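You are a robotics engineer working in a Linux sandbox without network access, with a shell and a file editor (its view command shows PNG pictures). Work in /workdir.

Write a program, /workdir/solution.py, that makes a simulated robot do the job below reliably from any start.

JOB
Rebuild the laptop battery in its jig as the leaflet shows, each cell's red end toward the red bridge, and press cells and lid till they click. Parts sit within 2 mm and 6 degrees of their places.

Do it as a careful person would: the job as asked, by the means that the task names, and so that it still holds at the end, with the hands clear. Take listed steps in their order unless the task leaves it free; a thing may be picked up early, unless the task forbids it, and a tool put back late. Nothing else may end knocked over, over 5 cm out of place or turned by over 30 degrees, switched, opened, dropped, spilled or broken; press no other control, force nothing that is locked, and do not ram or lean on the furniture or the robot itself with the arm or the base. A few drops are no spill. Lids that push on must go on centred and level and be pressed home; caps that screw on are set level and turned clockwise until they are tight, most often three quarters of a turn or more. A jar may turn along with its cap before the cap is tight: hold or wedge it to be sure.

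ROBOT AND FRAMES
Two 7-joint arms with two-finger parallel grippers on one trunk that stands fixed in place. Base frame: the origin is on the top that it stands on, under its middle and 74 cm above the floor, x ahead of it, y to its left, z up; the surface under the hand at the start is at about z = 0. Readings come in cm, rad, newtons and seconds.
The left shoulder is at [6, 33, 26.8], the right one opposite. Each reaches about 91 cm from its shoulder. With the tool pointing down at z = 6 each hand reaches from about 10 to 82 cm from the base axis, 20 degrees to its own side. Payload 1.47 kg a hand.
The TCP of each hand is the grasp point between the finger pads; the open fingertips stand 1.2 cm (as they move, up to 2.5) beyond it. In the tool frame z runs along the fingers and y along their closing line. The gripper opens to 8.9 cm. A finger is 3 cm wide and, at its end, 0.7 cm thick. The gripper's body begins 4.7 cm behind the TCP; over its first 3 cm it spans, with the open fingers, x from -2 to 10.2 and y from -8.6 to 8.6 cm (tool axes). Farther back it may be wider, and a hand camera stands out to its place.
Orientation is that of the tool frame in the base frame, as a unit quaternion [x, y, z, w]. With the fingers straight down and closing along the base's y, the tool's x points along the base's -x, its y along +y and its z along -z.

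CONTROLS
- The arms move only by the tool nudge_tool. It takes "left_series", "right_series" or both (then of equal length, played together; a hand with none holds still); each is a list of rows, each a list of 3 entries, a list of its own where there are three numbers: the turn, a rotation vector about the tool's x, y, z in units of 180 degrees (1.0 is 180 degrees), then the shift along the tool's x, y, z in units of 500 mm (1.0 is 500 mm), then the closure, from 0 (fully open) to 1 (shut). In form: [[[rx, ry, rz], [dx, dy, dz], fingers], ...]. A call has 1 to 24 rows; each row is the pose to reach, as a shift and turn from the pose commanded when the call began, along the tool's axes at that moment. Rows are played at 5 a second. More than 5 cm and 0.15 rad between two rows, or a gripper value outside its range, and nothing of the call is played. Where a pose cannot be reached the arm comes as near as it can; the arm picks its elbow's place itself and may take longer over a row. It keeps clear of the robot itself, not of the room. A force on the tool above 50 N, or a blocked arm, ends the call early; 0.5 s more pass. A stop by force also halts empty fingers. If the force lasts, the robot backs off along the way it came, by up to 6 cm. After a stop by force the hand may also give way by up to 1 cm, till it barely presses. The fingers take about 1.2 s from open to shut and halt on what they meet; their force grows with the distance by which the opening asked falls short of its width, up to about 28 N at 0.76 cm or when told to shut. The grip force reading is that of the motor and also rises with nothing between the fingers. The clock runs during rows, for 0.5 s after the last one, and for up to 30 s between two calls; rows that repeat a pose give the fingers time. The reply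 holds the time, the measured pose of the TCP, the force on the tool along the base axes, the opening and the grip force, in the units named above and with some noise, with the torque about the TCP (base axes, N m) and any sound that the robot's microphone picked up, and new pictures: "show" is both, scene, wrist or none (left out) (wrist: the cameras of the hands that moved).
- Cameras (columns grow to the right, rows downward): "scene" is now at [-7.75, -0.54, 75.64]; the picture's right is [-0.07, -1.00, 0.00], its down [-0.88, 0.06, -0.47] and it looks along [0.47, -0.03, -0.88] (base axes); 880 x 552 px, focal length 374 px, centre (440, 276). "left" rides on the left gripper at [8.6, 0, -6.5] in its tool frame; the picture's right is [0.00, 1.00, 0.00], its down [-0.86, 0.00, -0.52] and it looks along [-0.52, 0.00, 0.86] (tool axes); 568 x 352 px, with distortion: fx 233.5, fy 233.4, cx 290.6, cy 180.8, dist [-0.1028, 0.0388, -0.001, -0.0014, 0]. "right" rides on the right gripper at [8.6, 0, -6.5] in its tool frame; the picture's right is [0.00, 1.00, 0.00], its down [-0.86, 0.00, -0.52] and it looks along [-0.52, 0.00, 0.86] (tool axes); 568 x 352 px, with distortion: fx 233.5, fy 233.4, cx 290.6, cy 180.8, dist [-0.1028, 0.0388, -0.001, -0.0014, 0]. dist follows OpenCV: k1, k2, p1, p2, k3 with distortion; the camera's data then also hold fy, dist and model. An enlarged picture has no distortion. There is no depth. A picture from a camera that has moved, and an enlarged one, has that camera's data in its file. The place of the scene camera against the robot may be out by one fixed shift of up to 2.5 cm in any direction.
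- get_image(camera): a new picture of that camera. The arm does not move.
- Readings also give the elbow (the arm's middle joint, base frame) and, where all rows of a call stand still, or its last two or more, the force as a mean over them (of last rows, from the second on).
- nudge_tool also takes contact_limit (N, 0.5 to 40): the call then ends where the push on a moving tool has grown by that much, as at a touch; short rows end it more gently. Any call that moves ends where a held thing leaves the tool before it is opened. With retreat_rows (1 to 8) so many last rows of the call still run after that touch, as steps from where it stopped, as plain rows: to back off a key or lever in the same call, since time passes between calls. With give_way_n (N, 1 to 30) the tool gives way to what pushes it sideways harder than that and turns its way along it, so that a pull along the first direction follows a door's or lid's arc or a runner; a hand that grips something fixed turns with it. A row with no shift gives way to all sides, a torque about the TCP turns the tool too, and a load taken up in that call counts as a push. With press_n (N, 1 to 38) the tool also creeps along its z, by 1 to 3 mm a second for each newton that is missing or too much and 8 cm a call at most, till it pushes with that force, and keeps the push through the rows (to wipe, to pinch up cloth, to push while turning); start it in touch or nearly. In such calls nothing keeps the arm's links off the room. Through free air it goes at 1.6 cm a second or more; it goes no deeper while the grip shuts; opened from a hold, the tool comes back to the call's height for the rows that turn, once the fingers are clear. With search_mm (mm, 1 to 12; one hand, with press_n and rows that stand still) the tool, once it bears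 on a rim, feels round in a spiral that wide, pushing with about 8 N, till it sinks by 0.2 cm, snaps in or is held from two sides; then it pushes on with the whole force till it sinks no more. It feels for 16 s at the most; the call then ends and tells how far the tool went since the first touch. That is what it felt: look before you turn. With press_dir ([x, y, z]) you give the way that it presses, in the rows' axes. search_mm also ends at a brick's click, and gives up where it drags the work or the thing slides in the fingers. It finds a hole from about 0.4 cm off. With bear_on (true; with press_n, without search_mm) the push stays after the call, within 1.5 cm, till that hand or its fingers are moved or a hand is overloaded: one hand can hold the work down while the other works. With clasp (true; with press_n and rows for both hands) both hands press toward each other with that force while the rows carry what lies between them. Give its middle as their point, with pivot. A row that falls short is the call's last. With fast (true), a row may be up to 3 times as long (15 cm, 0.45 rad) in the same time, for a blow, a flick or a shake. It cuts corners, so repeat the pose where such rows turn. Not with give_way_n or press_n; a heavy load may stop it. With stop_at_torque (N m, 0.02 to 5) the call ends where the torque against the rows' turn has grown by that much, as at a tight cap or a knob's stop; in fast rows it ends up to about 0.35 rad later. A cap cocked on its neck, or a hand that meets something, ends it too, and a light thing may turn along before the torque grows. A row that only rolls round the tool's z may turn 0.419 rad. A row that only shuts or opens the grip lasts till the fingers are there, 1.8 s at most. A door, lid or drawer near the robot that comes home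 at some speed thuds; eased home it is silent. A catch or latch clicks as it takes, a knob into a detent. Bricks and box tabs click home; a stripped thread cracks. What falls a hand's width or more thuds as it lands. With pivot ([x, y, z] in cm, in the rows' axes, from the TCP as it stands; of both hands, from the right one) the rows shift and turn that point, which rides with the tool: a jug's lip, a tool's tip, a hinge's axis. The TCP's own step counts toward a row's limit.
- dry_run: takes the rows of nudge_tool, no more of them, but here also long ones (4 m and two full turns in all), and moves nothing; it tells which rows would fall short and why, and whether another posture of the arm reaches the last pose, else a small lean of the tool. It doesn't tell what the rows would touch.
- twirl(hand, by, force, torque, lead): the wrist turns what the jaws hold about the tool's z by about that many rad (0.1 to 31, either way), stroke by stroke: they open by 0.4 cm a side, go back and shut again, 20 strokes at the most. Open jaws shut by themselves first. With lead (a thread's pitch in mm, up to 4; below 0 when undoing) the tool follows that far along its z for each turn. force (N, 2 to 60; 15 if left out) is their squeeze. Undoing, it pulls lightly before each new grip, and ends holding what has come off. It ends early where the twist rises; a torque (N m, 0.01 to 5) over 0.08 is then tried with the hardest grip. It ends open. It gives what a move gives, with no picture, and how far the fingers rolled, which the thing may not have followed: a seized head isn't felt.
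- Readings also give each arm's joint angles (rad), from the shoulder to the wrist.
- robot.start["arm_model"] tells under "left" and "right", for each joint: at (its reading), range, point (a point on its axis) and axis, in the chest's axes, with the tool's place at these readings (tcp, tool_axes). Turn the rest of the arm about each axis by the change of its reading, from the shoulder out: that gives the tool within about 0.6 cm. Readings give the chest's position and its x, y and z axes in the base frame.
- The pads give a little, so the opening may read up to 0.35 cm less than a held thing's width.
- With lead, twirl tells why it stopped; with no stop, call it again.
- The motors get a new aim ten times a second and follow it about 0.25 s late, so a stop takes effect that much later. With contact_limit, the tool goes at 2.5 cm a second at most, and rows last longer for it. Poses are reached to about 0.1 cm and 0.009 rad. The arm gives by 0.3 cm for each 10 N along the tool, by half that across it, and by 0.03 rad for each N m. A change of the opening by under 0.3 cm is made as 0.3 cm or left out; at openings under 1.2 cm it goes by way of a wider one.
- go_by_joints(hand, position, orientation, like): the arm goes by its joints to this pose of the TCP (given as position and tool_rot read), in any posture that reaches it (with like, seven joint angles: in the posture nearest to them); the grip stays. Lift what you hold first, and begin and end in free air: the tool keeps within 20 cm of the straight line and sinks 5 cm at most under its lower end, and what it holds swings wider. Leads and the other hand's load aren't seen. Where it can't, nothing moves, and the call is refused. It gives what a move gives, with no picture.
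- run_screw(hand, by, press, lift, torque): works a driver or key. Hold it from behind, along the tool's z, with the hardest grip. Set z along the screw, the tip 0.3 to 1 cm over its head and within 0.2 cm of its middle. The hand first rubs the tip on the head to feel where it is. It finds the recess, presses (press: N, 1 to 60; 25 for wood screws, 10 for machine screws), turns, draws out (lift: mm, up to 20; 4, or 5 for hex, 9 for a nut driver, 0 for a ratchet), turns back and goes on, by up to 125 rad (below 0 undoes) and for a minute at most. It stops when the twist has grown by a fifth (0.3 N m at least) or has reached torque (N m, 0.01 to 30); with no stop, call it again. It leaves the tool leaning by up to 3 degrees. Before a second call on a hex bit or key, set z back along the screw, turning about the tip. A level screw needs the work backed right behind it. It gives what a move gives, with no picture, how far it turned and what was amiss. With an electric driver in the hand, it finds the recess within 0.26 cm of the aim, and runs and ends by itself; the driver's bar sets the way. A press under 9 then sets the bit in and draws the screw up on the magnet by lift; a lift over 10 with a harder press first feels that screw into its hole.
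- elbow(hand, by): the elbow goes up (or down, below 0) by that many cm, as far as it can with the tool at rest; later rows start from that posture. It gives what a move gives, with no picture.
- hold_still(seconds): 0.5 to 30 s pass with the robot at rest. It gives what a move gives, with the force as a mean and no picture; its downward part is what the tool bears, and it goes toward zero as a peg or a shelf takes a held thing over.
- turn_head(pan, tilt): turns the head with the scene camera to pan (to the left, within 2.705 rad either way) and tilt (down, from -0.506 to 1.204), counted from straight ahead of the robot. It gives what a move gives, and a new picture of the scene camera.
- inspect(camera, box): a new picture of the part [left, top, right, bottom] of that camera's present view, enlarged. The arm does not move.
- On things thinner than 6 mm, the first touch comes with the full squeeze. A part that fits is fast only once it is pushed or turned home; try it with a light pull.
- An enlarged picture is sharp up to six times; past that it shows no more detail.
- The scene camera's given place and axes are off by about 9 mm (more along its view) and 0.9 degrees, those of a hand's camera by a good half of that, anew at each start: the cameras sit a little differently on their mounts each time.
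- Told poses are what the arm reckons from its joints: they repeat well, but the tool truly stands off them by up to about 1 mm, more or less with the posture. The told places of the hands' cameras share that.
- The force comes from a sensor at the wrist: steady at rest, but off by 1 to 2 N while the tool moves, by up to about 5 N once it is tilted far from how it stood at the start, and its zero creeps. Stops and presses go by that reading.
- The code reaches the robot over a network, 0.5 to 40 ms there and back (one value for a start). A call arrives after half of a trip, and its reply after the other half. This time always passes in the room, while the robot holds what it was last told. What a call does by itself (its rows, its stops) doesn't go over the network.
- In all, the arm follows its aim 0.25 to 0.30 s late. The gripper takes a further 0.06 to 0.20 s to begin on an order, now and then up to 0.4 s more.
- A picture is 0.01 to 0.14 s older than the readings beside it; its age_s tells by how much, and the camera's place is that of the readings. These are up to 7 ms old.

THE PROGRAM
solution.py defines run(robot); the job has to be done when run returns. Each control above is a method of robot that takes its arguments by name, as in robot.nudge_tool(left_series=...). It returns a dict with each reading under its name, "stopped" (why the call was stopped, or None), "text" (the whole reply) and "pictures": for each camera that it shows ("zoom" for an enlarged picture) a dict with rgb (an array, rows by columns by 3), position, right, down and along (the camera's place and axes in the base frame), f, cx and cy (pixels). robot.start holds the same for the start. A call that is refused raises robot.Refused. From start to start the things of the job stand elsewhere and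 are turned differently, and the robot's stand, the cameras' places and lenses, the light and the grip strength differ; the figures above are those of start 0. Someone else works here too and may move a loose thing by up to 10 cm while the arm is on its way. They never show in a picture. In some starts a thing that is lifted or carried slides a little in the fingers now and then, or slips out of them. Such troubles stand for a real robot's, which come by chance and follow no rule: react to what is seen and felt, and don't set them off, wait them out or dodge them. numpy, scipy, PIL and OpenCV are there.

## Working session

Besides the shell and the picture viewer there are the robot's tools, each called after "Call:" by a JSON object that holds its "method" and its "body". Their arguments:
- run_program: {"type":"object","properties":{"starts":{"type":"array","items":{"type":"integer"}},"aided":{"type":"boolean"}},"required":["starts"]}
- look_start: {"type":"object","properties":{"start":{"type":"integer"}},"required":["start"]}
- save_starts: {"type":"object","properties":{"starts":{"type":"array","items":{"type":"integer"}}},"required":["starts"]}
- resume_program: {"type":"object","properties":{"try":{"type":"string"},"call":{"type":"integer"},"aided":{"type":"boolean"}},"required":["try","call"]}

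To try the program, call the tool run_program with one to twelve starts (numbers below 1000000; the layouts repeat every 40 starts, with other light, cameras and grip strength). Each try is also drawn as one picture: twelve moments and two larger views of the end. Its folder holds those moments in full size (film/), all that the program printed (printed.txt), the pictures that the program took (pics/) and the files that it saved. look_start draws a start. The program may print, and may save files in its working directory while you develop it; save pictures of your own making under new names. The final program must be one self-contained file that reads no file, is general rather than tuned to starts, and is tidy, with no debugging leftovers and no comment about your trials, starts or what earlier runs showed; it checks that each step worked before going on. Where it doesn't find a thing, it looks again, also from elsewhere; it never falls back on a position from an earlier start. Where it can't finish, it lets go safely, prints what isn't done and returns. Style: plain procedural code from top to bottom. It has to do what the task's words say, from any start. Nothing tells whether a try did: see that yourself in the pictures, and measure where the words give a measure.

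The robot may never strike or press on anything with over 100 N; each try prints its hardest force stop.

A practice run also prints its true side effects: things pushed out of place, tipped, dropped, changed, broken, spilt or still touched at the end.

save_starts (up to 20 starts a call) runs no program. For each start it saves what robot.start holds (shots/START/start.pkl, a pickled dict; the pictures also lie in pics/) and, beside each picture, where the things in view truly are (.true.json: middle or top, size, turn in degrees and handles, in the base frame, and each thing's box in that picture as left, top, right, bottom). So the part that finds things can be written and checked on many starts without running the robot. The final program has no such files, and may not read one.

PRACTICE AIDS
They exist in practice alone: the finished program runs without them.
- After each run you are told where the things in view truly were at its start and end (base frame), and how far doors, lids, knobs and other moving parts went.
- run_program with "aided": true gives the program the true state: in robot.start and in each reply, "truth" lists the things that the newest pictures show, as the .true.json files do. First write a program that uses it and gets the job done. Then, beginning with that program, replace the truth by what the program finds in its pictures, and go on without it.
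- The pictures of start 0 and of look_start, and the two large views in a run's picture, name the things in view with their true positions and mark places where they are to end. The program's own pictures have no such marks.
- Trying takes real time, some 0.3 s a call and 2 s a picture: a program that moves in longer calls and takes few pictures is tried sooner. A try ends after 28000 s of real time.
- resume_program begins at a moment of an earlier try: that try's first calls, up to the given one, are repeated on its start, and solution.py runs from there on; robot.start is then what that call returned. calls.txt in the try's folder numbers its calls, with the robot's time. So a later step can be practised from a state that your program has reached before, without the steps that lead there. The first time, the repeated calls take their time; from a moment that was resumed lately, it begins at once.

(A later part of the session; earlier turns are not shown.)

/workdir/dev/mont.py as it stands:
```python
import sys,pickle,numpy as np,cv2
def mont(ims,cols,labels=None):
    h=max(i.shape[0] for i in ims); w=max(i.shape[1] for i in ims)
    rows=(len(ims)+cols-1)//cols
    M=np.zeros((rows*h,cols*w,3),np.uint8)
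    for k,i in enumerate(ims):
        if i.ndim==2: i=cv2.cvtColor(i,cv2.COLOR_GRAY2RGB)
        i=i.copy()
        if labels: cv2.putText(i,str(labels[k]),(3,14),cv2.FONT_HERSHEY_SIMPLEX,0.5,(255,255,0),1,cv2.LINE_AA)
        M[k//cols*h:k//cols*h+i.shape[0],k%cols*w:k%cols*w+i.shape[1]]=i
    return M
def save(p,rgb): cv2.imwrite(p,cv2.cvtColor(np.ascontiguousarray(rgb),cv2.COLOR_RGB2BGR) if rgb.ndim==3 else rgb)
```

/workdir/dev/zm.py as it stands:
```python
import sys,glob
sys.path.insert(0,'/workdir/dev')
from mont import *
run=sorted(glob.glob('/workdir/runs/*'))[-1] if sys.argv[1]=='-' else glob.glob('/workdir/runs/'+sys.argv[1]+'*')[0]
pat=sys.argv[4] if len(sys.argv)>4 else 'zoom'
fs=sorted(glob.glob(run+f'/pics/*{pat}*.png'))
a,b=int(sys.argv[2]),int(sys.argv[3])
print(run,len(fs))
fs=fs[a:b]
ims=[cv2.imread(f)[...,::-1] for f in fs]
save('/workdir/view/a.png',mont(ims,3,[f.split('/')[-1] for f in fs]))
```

Call:
{"method": "run_program", "body": {"starts": [4]}}

```text
start 4: the program crashed; ended at 59 s after 51 calls; force stops 0; side effects: bp bridge3 is still touched; picture: runs/008_start4/film.png
truly, at the start (base frame, cm): protection board middle [46.9, -26.0, 2.6], turned 0.0 degrees; blue contact bridge middle [25.6, -26.7, 1.6], turned 0.0 degrees; white contact bridge middle [30.4, -26.7, 1.6], turned 0.0 degrees; white contact bridge middle [35.2, -26.7, 1.6], turned 0.0 degrees; red contact bridge middle [40.0, -26.7, 1.6], turned 0.0 degrees; round cell middle [29.7, 21.6, 1.5], turned 87.0 degrees; round cell middle [22.4, 14.8, 1.9], turned -80.0 degrees; round cell middle [13.6, 24.3, 0.9], turned -57.0 degrees; round cell middle [47.7, 39.7, 0.9], turned -21.0 degrees; round cell middle [47.9, 18.9, 0.9], turned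 95.0 degrees; round cell middle [39.0, 15.3, 1.7], turned -107.0 degrees; battery lid middle [36.4, -36.4, 1.5], turned 0.0 degrees; pack parts tray middle [36.4, -31.9, 0.8], turned -90.0 degrees; battery shell middle [30.8, -5.2, 2.0], turned -90.0 degrees; cell tray middle [33.8, 21.8, 1.0], turned -90.0 degrees; pack jig middle [30.8, -5.2, 1.0], turned -90.0 degrees
truly, at the end (base frame, cm): protection board middle [46.8, -26.0, 2.6], turned 0.0 degrees; blue contact bridge middle [25.5, -26.7, 1.6], turned 0.0 degrees; white contact bridge middle [30.3, -26.7, 1.6], turned 0.0 degrees; white contact bridge middle [30.8, -7.4, 5.5], turned -90.0 degrees; red contact bridge middle [39.9, -26.7, 1.6], turned 0.0 degrees; round cell middle [29.7, 21.6, 1.5], turned 87.0 degrees; round cell middle [22.4, 14.8, 1.9], turned -80.0 degrees; round cell middle [13.6, 24.3, 0.9], turned -57.0 degrees; round cell middle [47.7, 39.7, 0.9], turned -21.0 degrees; round cell middle [47.9, 18.9, 0.9], turned 95.0 degrees; round cell middle [39.0, 15.3, 1.7], turned -107.0 degrees; battery lid middle [36.4, -36.4, 1.5], turned 0.0 degrees; battery shell middle [30.8, -5.2, 2.0], turned -90.0 degrees; pack jig middle [30.8, -5.2, 1.0], turned -90.0 degrees; cell tray middle [33.8, 21.8, 1.0], turned -90.0 degrees; pack parts tray middle [36.3, -31.9, 0.8], turned -90.0 degrees
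ition: [35.26, -26.71, 4.11]
right_tool_rot: [0.707, 0.707, 0.001, -0.001]
right_contact_force: [1.2, -0.2, 0.1]
right_mean force: [0.6, -0.19, 0.03]
right_moment: [0.03, -0.02, 0.03]
right_finger_gap: 0.4
right_grip_force: 25.9
right_joint angles: [0.183, -0.15, 0.03, 2.854, 0.016, 0.436, -1.372]
right_elbow: [6.81, -32.7, 56.59]
right joints allow a turn about the tool's z of: [5.236, -1.745]
chest position: [0.01, -0.0, 26.79]
chest axes: [[1.0, 0.0, 0.0], [0.0, 1.0, 0.0], [0.0, 0.0, 1.0]]
head pan, tilt: [0.014, 1.098]
clock: 55.9
left_position: [41.99, 25.0, 22.03]
left_tool_rot: [-0.706, 0.708, -0.002, 0.001]
left_contact_force: [0.1, -0.1, -0.3]
left_moment: [0.01, 0.01, 0.0]
left_finger_gap: 8.88
left_grip_force: 0.0
left_joint angles: [0.131, -0.335, 0.08, 2.402, 0.031, 1.07, -1.382]
left_elbow: [1.31, 33.21, 56.19]
right_position: [35.18, -26.72, 10.01]
right_tool_rot: [0.708, 0.707, 0.0, -0.001]
right_contact_force: [0.2, -0.2, -0.4]
right_moment: [0.02, 0.03, -0.01]
right_finger_gap: 0.4
right_grip_force: 25.3
right_joint angles: [0.188, -0.367, 0.024, 2.813, 0.017, 0.696, -1.372]
right_elbow: [0.51, -33.9, 56.0]
right joints allow a turn about the tool's z of: [5.236, -2.443]
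chest position: [0.01, -0.0, 26.79]
chest axes: [[1.0, 0.0, 0.0], [0.0, 1.0, 0.0], [0.0, 0.0, 1.0]]
head pan, tilt: [0.014, 1.098]
jump [30.8 -7.3  8. ] dq 2.15 dt 3.1 err [ 0.02  0.   -0.02] q [ 0.631 -0.102  0.176  2.638  0.031  0.604  0.78 ] dq [-0.059  0.001  0.058 -0.001  0.013  0.    -0.016] None
Traceback (most recent call last):
  File "solution.py", line 153, in run
    jump('left',*look_pose([30.8,-7.3,6],20,270,-25)); zoom('left',z=5,tag='hand')
    ~~~~^^^^^^^^^^^^^^^^^^^^^^^^^^^^^^^^^^^^^^^^^^^^^
  File "solution.py", line 103, in jump
    r = note(S['robot'].go_by_joints(hand=hand, position=list(map(float, p)), orientation=list(Rot.from_matrix(R).as_quat()), like=list(q)))
             ~~~~~~~~~~~~~~~~~~~~~~~^^^^^^^^^^^^^^^^^^^^^^^^^^^^^^^^^^^^^^^^^^^^^^^^^^^^^^^^^^^^^^^^^^^^^^^^^^^^^^^^^^^^^^^^^^^^^^^^^^^^^^^
Refused: it found no way there; nothing moved
```

```bash
cd /workdir; python3 dev/zm.py - 6 18; cp view/a.png view/b.png; python3 dev/zm.py - 18 30; d=$(ls -d runs/* | tail -1); grep -E "gap|grip|STOP|contact" $d/printed.txt | cut -c1-200
```

```text
/workdir/runs/008_start4 23
/workdir/runs/008_start4 23
left_contact_force: [-0.2, -0.1, -0.2]
left_finger_gap: 8.88
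left_grip_force: 0.1
right_contact_force: [1.2, -0.2, 0.1]
right_finger_gap: 0.4
right_grip_force: 25.9
left_contact_force: [0.1, -0.1, -0.3]
left_finger_gap: 8.88
left_grip_force: 0.0
right_contact_force: [0.2, -0.2, -0.4]
right_finger_gap: 0.4
right_grip_force: 25.3
```

View /workdir/view/b.png

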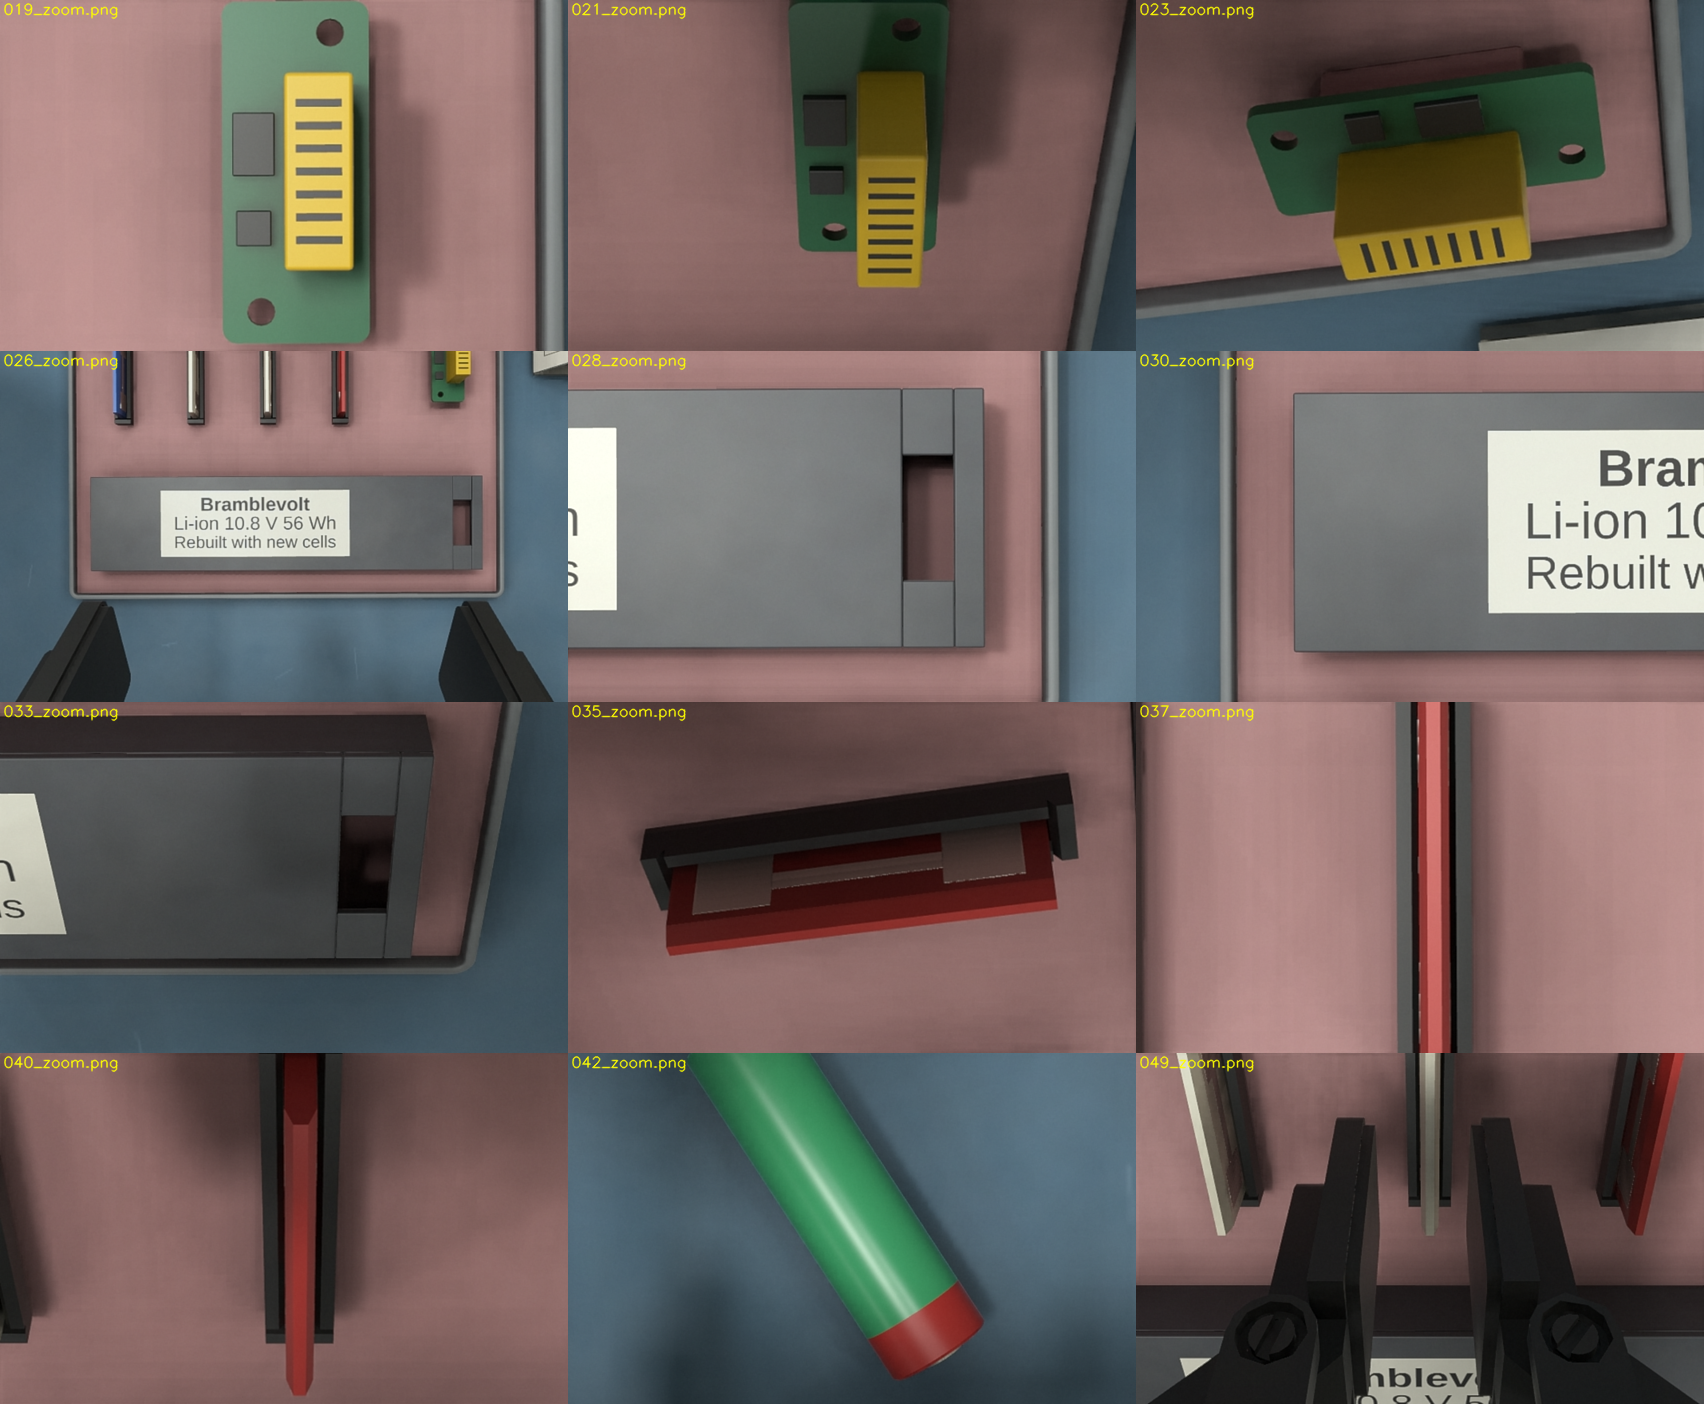

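View /workdir/view/a.png

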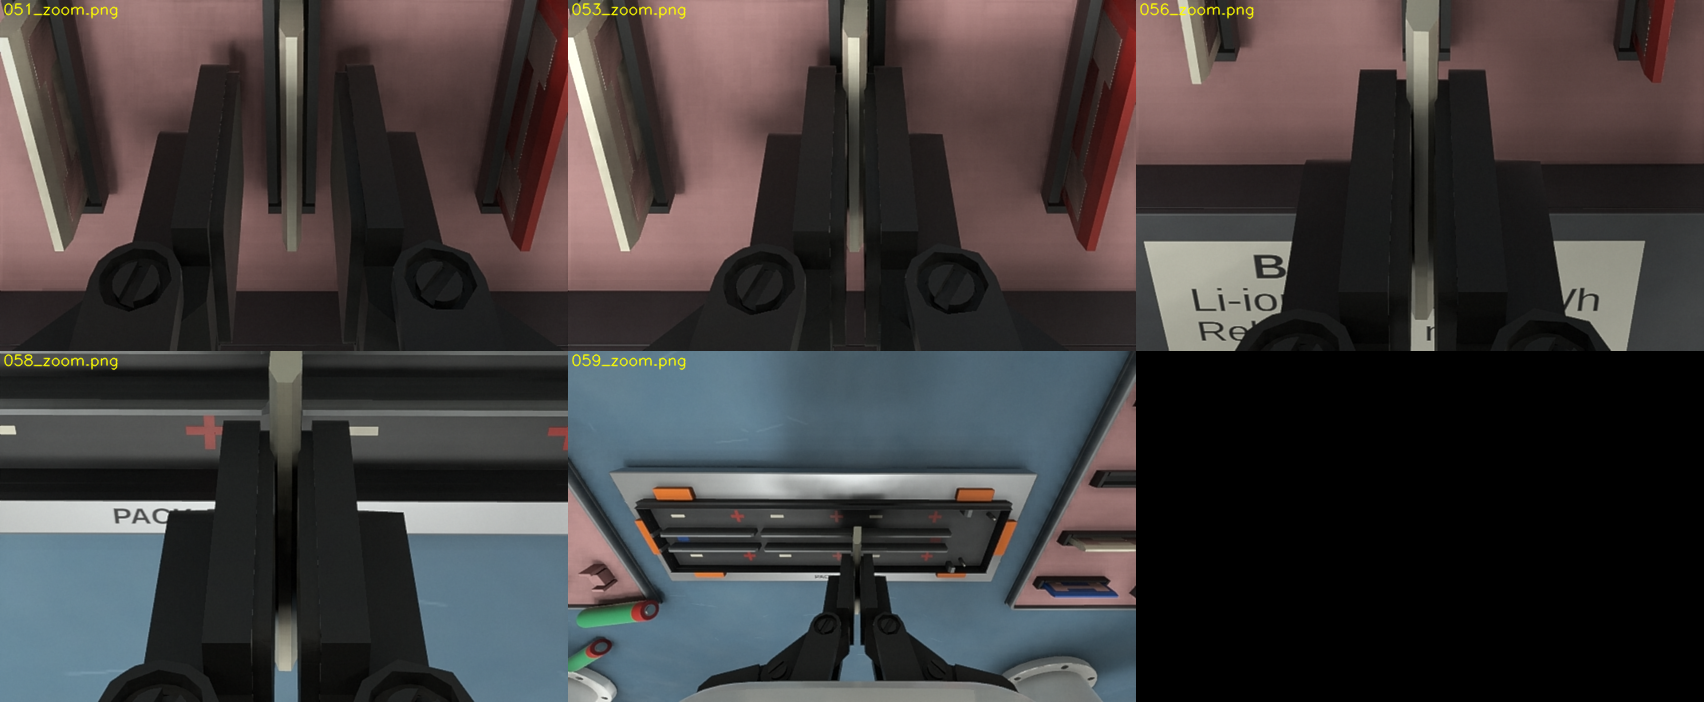

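```bash
cd /workdir && ls && ls dev runs && cat dev/base.py
```

```text
dev
pics
runs
shots
solution.py
start0
view
dev:
ba.py
base.py
cal3.pkl
carve.py
kin.py
meas.py
mont.py
zm.py

runs:
003_start3
004_start3
005_start3
006_start3
007_start32
008_start4
import numpy as np, cv2, pickle
from scipy.spatial.transform import Rotation as Rot
np.set_printoptions(precision=3, suppress=True, linewidth=170)

DOWN = np.diag([-1., 1, -1])
SIDE = {'left': 1, 'right': -1}
S = {}

def unit(v): return np.asarray(v, float) / np.linalg.norm(v)
def rot(axis, a):
    a = np.asarray(a, float)
    i, j = {'x': (1, 2), 'y': (2, 0), 'z': (0, 1)}[axis]
    M = np.zeros(a.shape + (3, 3))
    M[..., 3 - i - j, 3 - i - j] = 1
    M[..., i, i] = M[..., j, j] = np.cos(a)
    M[..., j, i] = np.sin(a)
    M[..., i, j] = -np.sin(a)
    return M
def rz(d): return rot('z', np.radians(d))
def ry(d): return rot('y', np.radians(d))
def rx(d): return rot('x', np.radians(d))

UPPER, FORE, HAND = np.array([5.25, 0, 29.3]), np.array([-7.75, 0, 34.25]), np.array([-7.6, 0, 24.68])
FLIP = np.diag([-1., -1, 1])
def signs(hand): return np.array([-SIDE[hand], 1] * 4)[:7]
def shoulder(hand): return np.array([6, 33 * SIDE[hand], 26.8])

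def frames(hand, q):
    q = np.atleast_2d(q) * signs(hand)
    R, Rs = np.eye(3), []
    for i in range(7):
        R = R @ rot('zy'[i % 2], q[:, i]); Rs.append(R)
    s = np.tile(shoulder(hand), (len(q), 1)); e = s + Rs[2] @ UPPER; w = e + Rs[3] @ FORE
    return Rs[:6] + [Rs[6] @ FLIP], [s, s, s, e, w, w, w + Rs[5] @ HAND]

def postures(hand, p, R):
    q7 = np.arange(-2.9, 2.91, 0.04)
    R6 = R @ FLIP @ rot('z', -q7)
    d = p - R6 @ HAND - shoulder(hand)
    a, b = np.linalg.norm(UPPER), np.linalg.norm(FORE)
    out = []
    with np.errstate(invalid='ignore', divide='ignore'):
        q4 = np.arccos(((d * d).sum(1) - a * a - b * b) / (2 * a * b)) + np.arctan2(UPPER[0], UPPER[2]) - np.arctan2(FORE[0], FORE[2])
        d4 = rot('y', -q4) @ UPPER + FORE
        dx, dz = (d * R6[:, :, 0]).sum(1), (d * R6[:, :, 2]).sum(1)
        for branch in (1, -1):
            t = np.arctan2(dx, dz) + branch * np.arccos(d4[:, 2] / np.hypot(dx, dz))
            f = np.sin(t)[:, None] * R6[:, :, 0] + np.cos(t)[:, None] * R6[:, :, 2]
            x = (d - d4[:, 2:] * f) / d4[:, :1]
            R4 = np.stack([x, np.cross(f, x), f], -1)
            R3 = R4 @ rot('y', -q4)
            M = R4.transpose(0, 2, 1) @ R6
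            q5, q6 = np.arctan2(-M[:, 0, 1], M[:, 1, 1]), np.arctan2(-M[:, 2, 0], M[:, 2, 2])
            for s in (1, -1):
                out.append(np.stack([np.arctan2(s * R3[:, 1, 2], s * R3[:, 0, 2]), s * np.arccos(R3[:, 2, 2]), np.arctan2(s * R3[:, 2, 1], -s * R3[:, 2, 0]), q4, q5, q6, q7], -1))
    q = np.vstack(out) * signs(hand)
    q = q[np.isfinite(q).all(1)]
    return q[((q > LO) & (q < HI)).all(1)]
LO = np.array([-2.8, -1.8, -2.8, .5, -2.8, -1.4, -2.91]); HI = np.array([2.8, 1.8, 2.8, 3.05, 2.8, 2.8, 2.91])

def note(r):
    S['r'] = r
    return r

def pose(hand):
    r = S['r']
    return np.array(r[hand + '_position'], float), Rot.from_quat(r[hand + '_tool_rot']).as_matrix()

def init(robot):
    S['robot'] = robot
    note(robot.start)
    S['cmd'] = {h: pose(h) for h in ('left', 'right')}
    S['grip'] = {h: max(0., 1 - robot.start[h + '_finger_gap'] / 8.9) for h in ('left', 'right')}

def go(hand, p=None, R=None, grip=None, step=4.0, hold=0, **kw):
    p0, R0 = S['cmd'][hand]
    p = p0 if p is None else np.array(p, float)
    R = R0 if R is None else R
    g = S['grip'][hand] if grip is None else grip
    rv = Rot.from_matrix(R0.T @ R).as_rotvec()
    n = int(max(1, np.ceil(np.linalg.norm(p - p0) / step), np.ceil(np.linalg.norm(rv) / 0.14)))
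    path = [(p0 + (p - p0) * k / n, R0 @ Rot.from_rotvec(rv * k / n).as_matrix()) for k in range(1, n + 1)]
    path += [path[-1]] * hold
    while path:
        part, path = path[:24], path[24:]
        pc, Rc = S['cmd'][hand]
        rows = [[list(Rot.from_matrix(Rc.T @ Rk).as_rotvec() / np.pi), list(Rc.T @ (pk - pc) / 50), g] for pk, Rk in part]
        r = note(S['robot'].nudge_tool(**{hand + '_series': rows}, **kw))
        S['grip'][hand] = g
        if r['stopped']:
            S['cmd'][hand] = pose(hand)
            print('STOP', r['stopped'])
            return r
        S['cmd'][hand] = part[-1]
    return r

def jump(hand, p, R):
    Q = postures(hand, np.array(p, float), R)
    q0 = np.array(S['r'][hand + '_joint angles'])
    e = frames(hand, Q)[1][3]
    q = Q[np.argmin(Q[:, 4] ** 2 + Q[:, 2] ** 2 + .3 * Q[:, 0] ** 2 + 5 * np.maximum(0, abs(Q[:, 6]) - 2.5) ** 2 - e[:, 2] / 10 + (np.maximum(0, e[:, 1] - 34) / 4) ** 2)]
    t = S['r']['clock']
    r = note(S['robot'].go_by_joints(hand=hand, position=list(map(float, p)), orientation=list(Rot.from_matrix(R).as_quat()), like=list(q)))
    S['cmd'][hand] = (np.array(p, float), R)
    print('jump', np.array(p), 'dq', abs(q - q0).max().round(2), 'dt', round(r['clock'] - t, 1), 'err', pose(hand)[0] - p, 'q', q, 'dq', np.array(r[hand + '_joint angles']) - q, r['stopped'])
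    return r

CAMP = np.array([8.6, 0, -6.5])
def look_pose(target, dist, yaw=0, tilt=0):
    """camera looks at target; tilt = tool pitch from straight down (31 -> camera straight down)"""
    R = rz(yaw) @ ry(tilt) @ DOWN
    along = R @ np.array([-0.517, 0, 0.856])
    return np.array(target, float) - along * dist - R @ CAMP, R

def project(pic, P):
    P = np.atleast_2d(P) - pic['position']
    x = P @ pic['right'] / (P @ pic['along']); y = P @ pic['down'] / (P @ pic['along'])
    if pic.get('dist') is not None:
        k1, k2, p1, p2, k3 = pic['dist']
        r2 = x * x + y * y
        g = 1 + k1 * r2 + k2 * r2 ** 2 + k3 * r2 ** 3
        x, y = x * g + 2 * p1 * x * y + p2 * (r2 + 2 * x * x), y * g + p1 * (r2 + 2 * y * y) + 2 * p2 * x * y
    return np.stack([pic['cx'] + pic['f'] * x, pic['cy'] + pic.get('fy', pic['f']) * y], -1)

LOG = []
def zoom(cam, c=(290, 180), z=3, tag=''):
    w, h = 568 / z / 2, 352 / z / 2
    r = S['robot'].inspect(camera=cam, box=[int(c[0] - w), int(c[1] - h), int(c[0] + w), int(c[1] + h)])
    LOG.append(dict(tag=tag, cam=cam, pic=r['pictures']['zoom'], r={k: v for k, v in S['r'].items() if k != 'pictures'}, cmd=S['cmd'].get(cam)))
    return r['pictures']['zoom']
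def dump():
    pickle.dump(LOG, open('log.pkl', 'wb'))
```

```bash
cd /workdir && cat dev/meas.py dev/ba.py dev/mont.py dev/zm.py && cat solution.py | tail -80
```

```text
import sys,pickle,glob,json; sys.path.insert(0,'/workdir/dev')
from base import *; from mont import *
from scipy.optimize import least_squares
def load(f):
    d=json.load(open(f.replace('.png','.json'))); d={k:(np.array(v) if isinstance(v,list) else v) for k,v in d.items()}
    d['rgb']=cv2.imread(f)[...,::-1].copy(); return d
def cam(pic,x):
    R=np.stack([pic['right'],pic['down'],pic['along']],1); R=Rot.from_matrix(R).as_matrix()
    p=pic['position']+R@x[:3]; R=R@Rot.from_rotvec(x[3:6]/10).as_matrix()
    return dict(pic,position=p,right=R[:,0],down=R[:,1],along=R[:,2])
RS=rz(-90)
M=np.array([[u,v,1.55] for u in (7.7,.7,-6.3) for v in (1.75,-1.75)]+[[u,v,1.55] for u in (3.5,-3.5,-10.5) for v in (1.75,-1.75)])
def detect(c,o,R,rad):
    out=[]
    g=np.arange(-1.5,1.501,.02); U,V=np.meshgrid(g,g)
    for k,m in enumerate(M):
        P=(np.stack([U+m[0],V+m[1],0*U+m[2]],-1).reshape(-1,3))@R.T+o
        uv=project(c,P).reshape(len(g),len(g),2).astype(np.float32)-.5
        im=cv2.remap(c['rgb'].astype(np.float32),uv[...,0],uv[...,1],cv2.INTER_LINEAR)
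        if k<6: f=(im[...,0]-im[...,1]); mk=f>20
        else: f=im[...,0]*1.; mk=(f>120)&(im[...,0]-im[...,2]>5)&(im[...,0]-im[...,1]<30)
        n,lab,st,ce=cv2.connectedComponentsWithStats(mk.astype(np.uint8))
        for i in range(1,n):
            a=st[i,4]*.0004; w,h=st[i,2]*.02,st[i,3]*.02
            if np.hypot(*(ce[i]*.02-1.5))>rad or a<.1 or a>.6: continue
            near=cv2.dilate((lab==i).astype(np.uint8),np.ones((9,9)))>0
            lo=np.percentile(f[near&(lab!=i)],20); hi=np.median(f[lab==i]); wt=np.clip((f-lo)/(hi-lo)*2-.5,0,1)*near
            cx,cy=(wt*U).sum()/wt.sum(),(wt*V).sum()/wt.sum()
            ok=(abs(w-.92)<.1 and abs(h-.92)<.1) if k<6 else (abs(w-.9)<.15 and .17<h<.35)
            if ok: out.append((k,project(c,R@(m+[cx,cy,0])+o)[0]))
    return out
def rect(c,o,R,ur,vr,z,res=.01,grid=.5,gain=1):
    U,V=np.meshgrid(np.arange(*ur,res),np.arange(vr[1],vr[0],-res))
    uv=project(c,np.stack([U,V,0*U+z],-1).reshape(-1,3)@R.T+o).reshape(U.shape+(2,)).astype(np.float32)-.5
    im=cv2.remap(c['rgb'],uv[...,0],uv[...,1],cv2.INTER_CUBIC)
    im=(255*(im/255.)**(1/gain)).astype(np.uint8)
    for u in np.arange(np.ceil(ur[0]/grid)*grid,ur[1],grid):
        x=int(round((u-ur[0])/res)); im[::6,x]=(0,255,255); cv2.putText(im,f'{u:g}',(x+2,im.shape[0]-4),0,.35,(0,255,255),1)
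    for v in np.arange(np.ceil(vr[0]/grid)*grid+grid*0,vr[1],grid):
        y=min(im.shape[0]-1,int(round((vr[1]-v)/res))); im[y,::6]=(0,255,255); cv2.putText(im,f'{v:g}',(2,y-2),0,.35,(0,255,255),1)
    return im
def tri(obs):
    A=[];b=[]
    for c,uv in obs:
        d=unit(c['along']+c['right']*(uv[0]-c['cx'])/c['f']+c['down']*(uv[1]-c['cy'])/c['f']); P=np.eye(3)-np.outer(d,d); A.append(P); b.append(P@c['position'])
    A=np.vstack(A);b=np.concatenate(b); x=np.linalg.lstsq(A,b,rcond=None)[0]; return x,abs(A@x-b).max()
if __name__=='__main__':
    P=[load(f) for f in sorted(glob.glob('runs/005_start3/pics/*zoom.png'))[:12]]
    x=np.r_[np.zeros(6),30.8,-.2,0,-90]
    for it in range(3):
        obs=[detect(cam(p,x),x[6:9],rz(x[9]),.9) for p in P]
        def res(x):
            m=M@rz(x[9]).T+x[6:9]
            return np.concatenate([(project(cam(p,x),m[[o[0] for o in ob]])-[o[1] for o in ob]).ravel()*200/p['f'] for p,ob in zip(P,obs) if ob])
        r=least_squares(res,x,loss='soft_l1',f_scale=.2); x=r.x
    print(x,r.fun.std(),[len(o) for o in obs])
    C=[]
    for p,ob in zip(P,obs):
        m=M@rz(x[9]).T+x[6:9]
        f=lambda d: np.r_[(project(cam(p,x[:6]+np.r_[d,0,0,0]),m[[o[0] for o in ob]])-[o[1] for o in ob]).ravel()*200/p['f'],d]
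        d=least_squares(f,np.zeros(3)).x; print(d); C.append(cam(p,x[:6]+np.r_[d,0,0,0]))
    pickle.dump((x,C),open('dev/cal3.pkl','wb'))
    o,R=x[6:9],rz(x[9])
    save('view/a.png',np.vstack([np.hstack([rect(C[1],o,R,(7,14.2),(-3.8,3.8),z,gain=1.6) for z in (1.55,2.6)]),np.hstack([rect(C[4],o,R,(-14.2,-7),(-3.8,3.8),2.6,gain=1.6)[:,:720],rect(C[3],o,R,(-7,.2),(-3.8,3.8),2.6,gain=1.6)[:,:720]])]))
import sys,pickle; sys.path.insert(0,'/workdir/dev')
from base import *; from mont import *
from scipy.optimize import least_squares
L=pickle.load(open(sys.argv[1],'rb'))
sh=np.array([30.8,4.8,0]); RS=rz(-90)
M=np.array([[u,v,1.55] for u in (7.85,.8,-6.25) for v in (1.72,-1.72)]+[[u,v,1.55] for u in (3.6,-3.45,-10.5) for v in (1.72,-1.72)])
def cam(pic,x):
    R=np.stack([pic['right'],pic['down'],pic['along']],1); R=Rot.from_matrix(R).as_matrix()
    p=pic['position']+R@x[:3]; R=R@Rot.from_rotvec(x[3:6]/10).as_matrix()
    return dict(pic,position=p,right=R[:,0],down=R[:,1],along=R[:,2])
def detect(pic,x,M,rad):
    out=[]
    c=cam(pic,x); g=np.arange(-1.5,1.501,.02); U,V=np.meshgrid(g,g)
    for k,m in enumerate(M):
        P=(np.stack([U+m[0],V+m[1],0*U+m[2]],-1).reshape(-1,3))@RS.T+sh
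        uv=project(c,P).reshape(len(g),len(g),2).astype(np.float32)-.5
        im=cv2.remap(pic['rgb'].astype(np.float32),uv[...,0],uv[...,1],cv2.INTER_LINEAR)
        if k<6: f=(im[...,0]-im[...,1]); mk=f>20
        else: f=im[...,0]*1.; mk=(f>120)&(im[...,0]-im[...,2]>5)&(im[...,0]-im[...,1]<30)
        n,lab,st,ce=cv2.connectedComponentsWithStats(mk.astype(np.uint8))
        for i in range(1,n):
            a=st[i,4]*.0004; w,h=st[i,2]*.02,st[i,3]*.02
            if np.hypot(*(ce[i]*.02-1.5))>rad or a<.1 or a>.6: continue
            near=cv2.dilate((lab==i).astype(np.uint8),np.ones((9,9)))>0
            lo=np.percentile(f[near&(lab!=i)],20); hi=np.median(f[lab==i]); wt=np.clip((f-lo)/(hi-lo)*2-.5,0,1)*near
            cx,cy=(wt*U).sum()/wt.sum(),(wt*V).sum()/wt.sum()
            ok=(abs(w-.9)<.13 and abs(h-.9)<.13) if k<6 else (abs(w-.9)<.15 and h<.35)
            if ok: out.append((k,project(c,RS@(m+[cx,cy,0])+sh)[0],wt.sum()*.0004,w,h))
    return out
for hand in ('right','left'):
  for mode in ('cam','tcp','tcppos'):
    E=[dict(e) for e in L if e['cam']==hand and e['tag']=='']
    if mode!='cam':
        for e in E:
            R=Rot.from_quat(e['r'][hand+'_tool_rot']).as_matrix(); a=np.array([-.5168,0,.8561])
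            if mode=='tcp': e['pic']=dict(e['pic'],position=e['r'][hand+'_position']+R@[8.63,0,-6.48],along=R@a,right=R[:,1],down=R@[-a[2],0,a[0]])
            else:
                Rc=np.stack([e['pic']['right'],e['pic']['down'],e['pic']['along']],1); R=Rc@np.array([[0,1,0],[-a[2],0,a[0]],a])
                e['pic']=dict(e['pic'],position=e['r'][hand+'_position']+R@[8.63,0,-6.48])
    x=np.r_[np.zeros(6),M.ravel()]
    for it in range(3):
        obs=[detect(e['pic'],x,x[6:].reshape(-1,3),.9) for e in E]
        def res(x):
            m=x[6:].reshape(-1,3)@RS.T+sh
            return np.concatenate([(project(cam(e['pic'],x),m[[o[0] for o in ob]])-[o[1] for o in ob]).ravel()*20/e['pic']['f']*10 for e,ob in zip(E,obs) if ob])
        r=least_squares(res,x,loss='soft_l1',f_scale=.2); x=r.x
    print(hand,mode,'n',len(r.fun)//2,'rms mm',r.fun.std(),x[:6])
    if mode=='cam':
        print(x[6:].reshape(-1,3).T); print(np.median([o[2:] for ob in obs for o in ob if o[0]<6],0),np.median([o[2:] for ob in obs for o in ob if o[0]>=6],0))
    m=x[6:].reshape(-1,3)@RS.T+sh
    if mode!='tcp':
      for e,ob in zip(E,obs):
        if ob:
            d=(project(cam(e['pic'],x),m[[o[0] for o in ob]])-[o[1] for o in ob])*20/e['pic']['f']*10
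            print('   ',len(ob),d.mean(0),d.std(0))
import sys,pickle,numpy as np,cv2
def mont(ims,cols,labels=None):
    h=max(i.shape[0] for i in ims); w=max(i.shape[1] for i in ims)
    rows=(len(ims)+cols-1)//cols
    M=np.zeros((rows*h,cols*w,3),np.uint8)
    for k,i in enumerate(ims):
        if i.ndim==2: i=cv2.cvtColor(i,cv2.COLOR_GRAY2RGB)
        i=i.copy()
        if labels: cv2.putText(i,str(labels[k]),(3,14),cv2.FONT_HERSHEY_SIMPLEX,0.5,(255,255,0),1,cv2.LINE_AA)
        M[k//cols*h:k//cols*h+i.shape[0],k%cols*w:k%cols*w+i.shape[1]]=i
    return M
def save(p,rgb): cv2.imwrite(p,cv2.cvtColor(np.ascontiguousarray(rgb),cv2.COLOR_RGB2BGR) if rgb.ndim==3 else rgb)
import sys,glob
sys.path.insert(0,'/workdir/dev')
from mont import *
run=sorted(glob.glob('/workdir/runs/*'))[-1] if sys.argv[1]=='-' else glob.glob('/workdir/runs/'+sys.argv[1]+'*')[0]
pat=sys.argv[4] if len(sys.argv)>4 else 'zoom'
fs=sorted(glob.glob(run+f'/pics/*{pat}*.png'))
a,b=int(sys.argv[2]),int(sys.argv[3])
print(run,len(fs))
fs=fs[a:b]
ims=[cv2.imread(f)[...,::-1] for f in fs]
save('/workdir/view/a.png',mont(ims,3,[f.split('/')[-1] for f in fs]))
def go(hand, p=None, R=None, grip=None, step=4.0, hold=0, **kw):
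    p0, R0 = S['cmd'][hand]
    p = p0 if p is None else np.array(p, float)
    R = R0 if R is None else R
    g = S['grip'][hand] if grip is None else grip
    rv = Rot.from_matrix(R0.T @ R).as_rotvec()
    n = int(max(1, np.ceil(np.linalg.norm(p - p0) / step), np.ceil(np.linalg.norm(rv) / 0.14)))
    path = [(p0 + (p - p0) * k / n, R0 @ Rot.from_rotvec(rv * k / n).as_matrix()) for k in range(1, n + 1)]
    path += [path[-1]] * hold
    while path:
        part, path = path[:24], path[24:]
        pc, Rc = S['cmd'][hand]
        rows = [[list(Rot.from_matrix(Rc.T @ Rk).as_rotvec() / np.pi), list(Rc.T @ (pk - pc) / 50), g] for pk, Rk in part]
        r = note(S['robot'].nudge_tool(**{hand + '_series': rows}, **kw))
        S['grip'][hand] = g
        if r['stopped']:
            S['cmd'][hand] = pose(hand)
            print('STOP', r['stopped'])
            return r
        S['cmd'][hand] = part[-1]
    return r

def jump(hand, p, R):
    Q = postures(hand, np.array(p, float), R)
    q0 = np.array(S['r'][hand + '_joint angles'])
    e = frames(hand, Q)[1][3]
    q = Q[np.argmin(Q[:, 4] ** 2 + Q[:, 2] ** 2 + .3 * Q[:, 0] ** 2 + 5 * np.maximum(0, abs(Q[:, 6]) - 2.5) ** 2 - e[:, 2] / 10 + (np.maximum(0, e[:, 1] - 34) / 4) ** 2)]
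    t = S['r']['clock']
    r = note(S['robot'].go_by_joints(hand=hand, position=list(map(float, p)), orientation=list(Rot.from_matrix(R).as_quat()), like=list(q)))
    S['cmd'][hand] = (np.array(p, float), R)
    print('jump', np.array(p), 'dq', abs(q - q0).max().round(2), 'dt', round(r['clock'] - t, 1), 'err', pose(hand)[0] - p, 'q', q, 'dq', np.array(r[hand + '_joint angles']) - q, r['stopped'])
    return r

CAMP = np.array([8.6, 0, -6.5])
def look_pose(target, dist, yaw=0, tilt=0):
    """camera looks at target; tilt = tool pitch from straight down (31 -> camera straight down)"""
    R = rz(yaw) @ ry(tilt) @ DOWN
    along = R @ np.array([-0.517, 0, 0.856])
    return np.array(target, float) - along * dist - R @ CAMP, R

def project(pic, P):
    P = np.atleast_2d(P) - pic['position']
    x = P @ pic['right'] / (P @ pic['along']); y = P @ pic['down'] / (P @ pic['along'])
    if pic.get('dist') is not None:
        k1, k2, p1, p2, k3 = pic['dist']
        r2 = x * x + y * y
        g = 1 + k1 * r2 + k2 * r2 ** 2 + k3 * r2 ** 3
        x, y = x * g + 2 * p1 * x * y + p2 * (r2 + 2 * x * x), y * g + p1 * (r2 + 2 * y * y) + 2 * p2 * x * y
    return np.stack([pic['cx'] + pic['f'] * x, pic['cy'] + pic.get('fy', pic['f']) * y], -1)

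LOG = []
def zoom(cam, c=(290, 180), z=3, tag=''):
    w, h = 568 / z / 2, 352 / z / 2
    r = S['robot'].inspect(camera=cam, box=[int(c[0] - w), int(c[1] - h), int(c[0] + w), int(c[1] + h)])
    LOG.append(dict(tag=tag, cam=cam, pic=r['pictures']['zoom'], r={k: v for k, v in S['r'].items() if k != 'pictures'}, cmd=S['cmd'].get(cam)))
    return r['pictures']['zoom']
def dump():
    pickle.dump(LOG, open('log.pkl', 'wb'))
def run(robot):
    init(robot)
    sh=np.array([30.8,-5.2,1.6]); hand='right'
    jump('left',[42,25,22],rz(90)@DOWN)
    for dy,d,yaw,tilt,z in [(0,26,-20,31,2),(0,26,-180,31,2),(0,26,-180,0,2),(0,20,-90,-15,3),(0,20,-90,31,3),(0,22,-270,0,3)]:
        jump(hand,*look_pose(sh+[0,dy,0],d,yaw,tilt)); zoom(hand,z=z)
    b=[46.9,-26,2.4]
    for tgt,d,yaw,tilt,z,tag in [(b,18,-90,31,6,'board'),(b,18,-90,-15,6,'board'),(b,18,-10,-15,6,'board'),([36.4,-36.4,2.3],27,-90,31,2,'lid'),([46,-36.4,2.3],20,-90,31,4,'lid'),([27,-36.4,2.3],20,-90,31,4,'lid'),([46,-36.4,2.3],20,-90,-10,4,'lid'),
        ([40,-26.6,1.6],18,-10,-15,6,'bridge'),([40,-26.6,1.6],18,-90,31,6,'bridge'),([40,-26.6,1.6],18,-90,-15,6,'bridge'),
        ([14,24,.9],18,-90,31,5,'cell'),([14,24,.9],18,-60,0,5,'cell'),([14,24,.9],18,-20,0,5,'cell')]:
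        try: jump(hand,*look_pose(tgt,d,yaw,tilt))
        except Exception as e: print(e); continue
        zoom(hand,z=z,tag=tag)
    jump(hand,[30,-10,14],rz(-90)@DOWN)
    jump(hand,[35.2,-26.7,10],rz(-90)@DOWN)
    go(hand,[35.2,-26.7,6],grip=.8,hold=3); zoom(hand,c=(290,240),z=3,tag='hand')
    go(hand,[35.2,-26.7,4.1],step=.5,contact_limit=3); zoom(hand,c=(290,240),z=3,tag='hand')
    print(go(hand,grip=1)['text']); zoom(hand,c=(290,240),z=3,tag='hand')
    print(go(hand,[35.2,-26.7,10],step=1)['text']); zoom(hand,c=(290,230),z=4,tag='hand')
    jump(hand,[30.8,-7.3,8],rz(-180)@DOWN); zoom(hand,c=(290,230),z=4,tag='hand'); zoom(hand,c=(284,176),z=1.01,tag='hand')
    jump('left',*look_pose([30.8,-7.3,6],20,270,-25)); zoom('left',z=5,tag='hand')
    dump()
```

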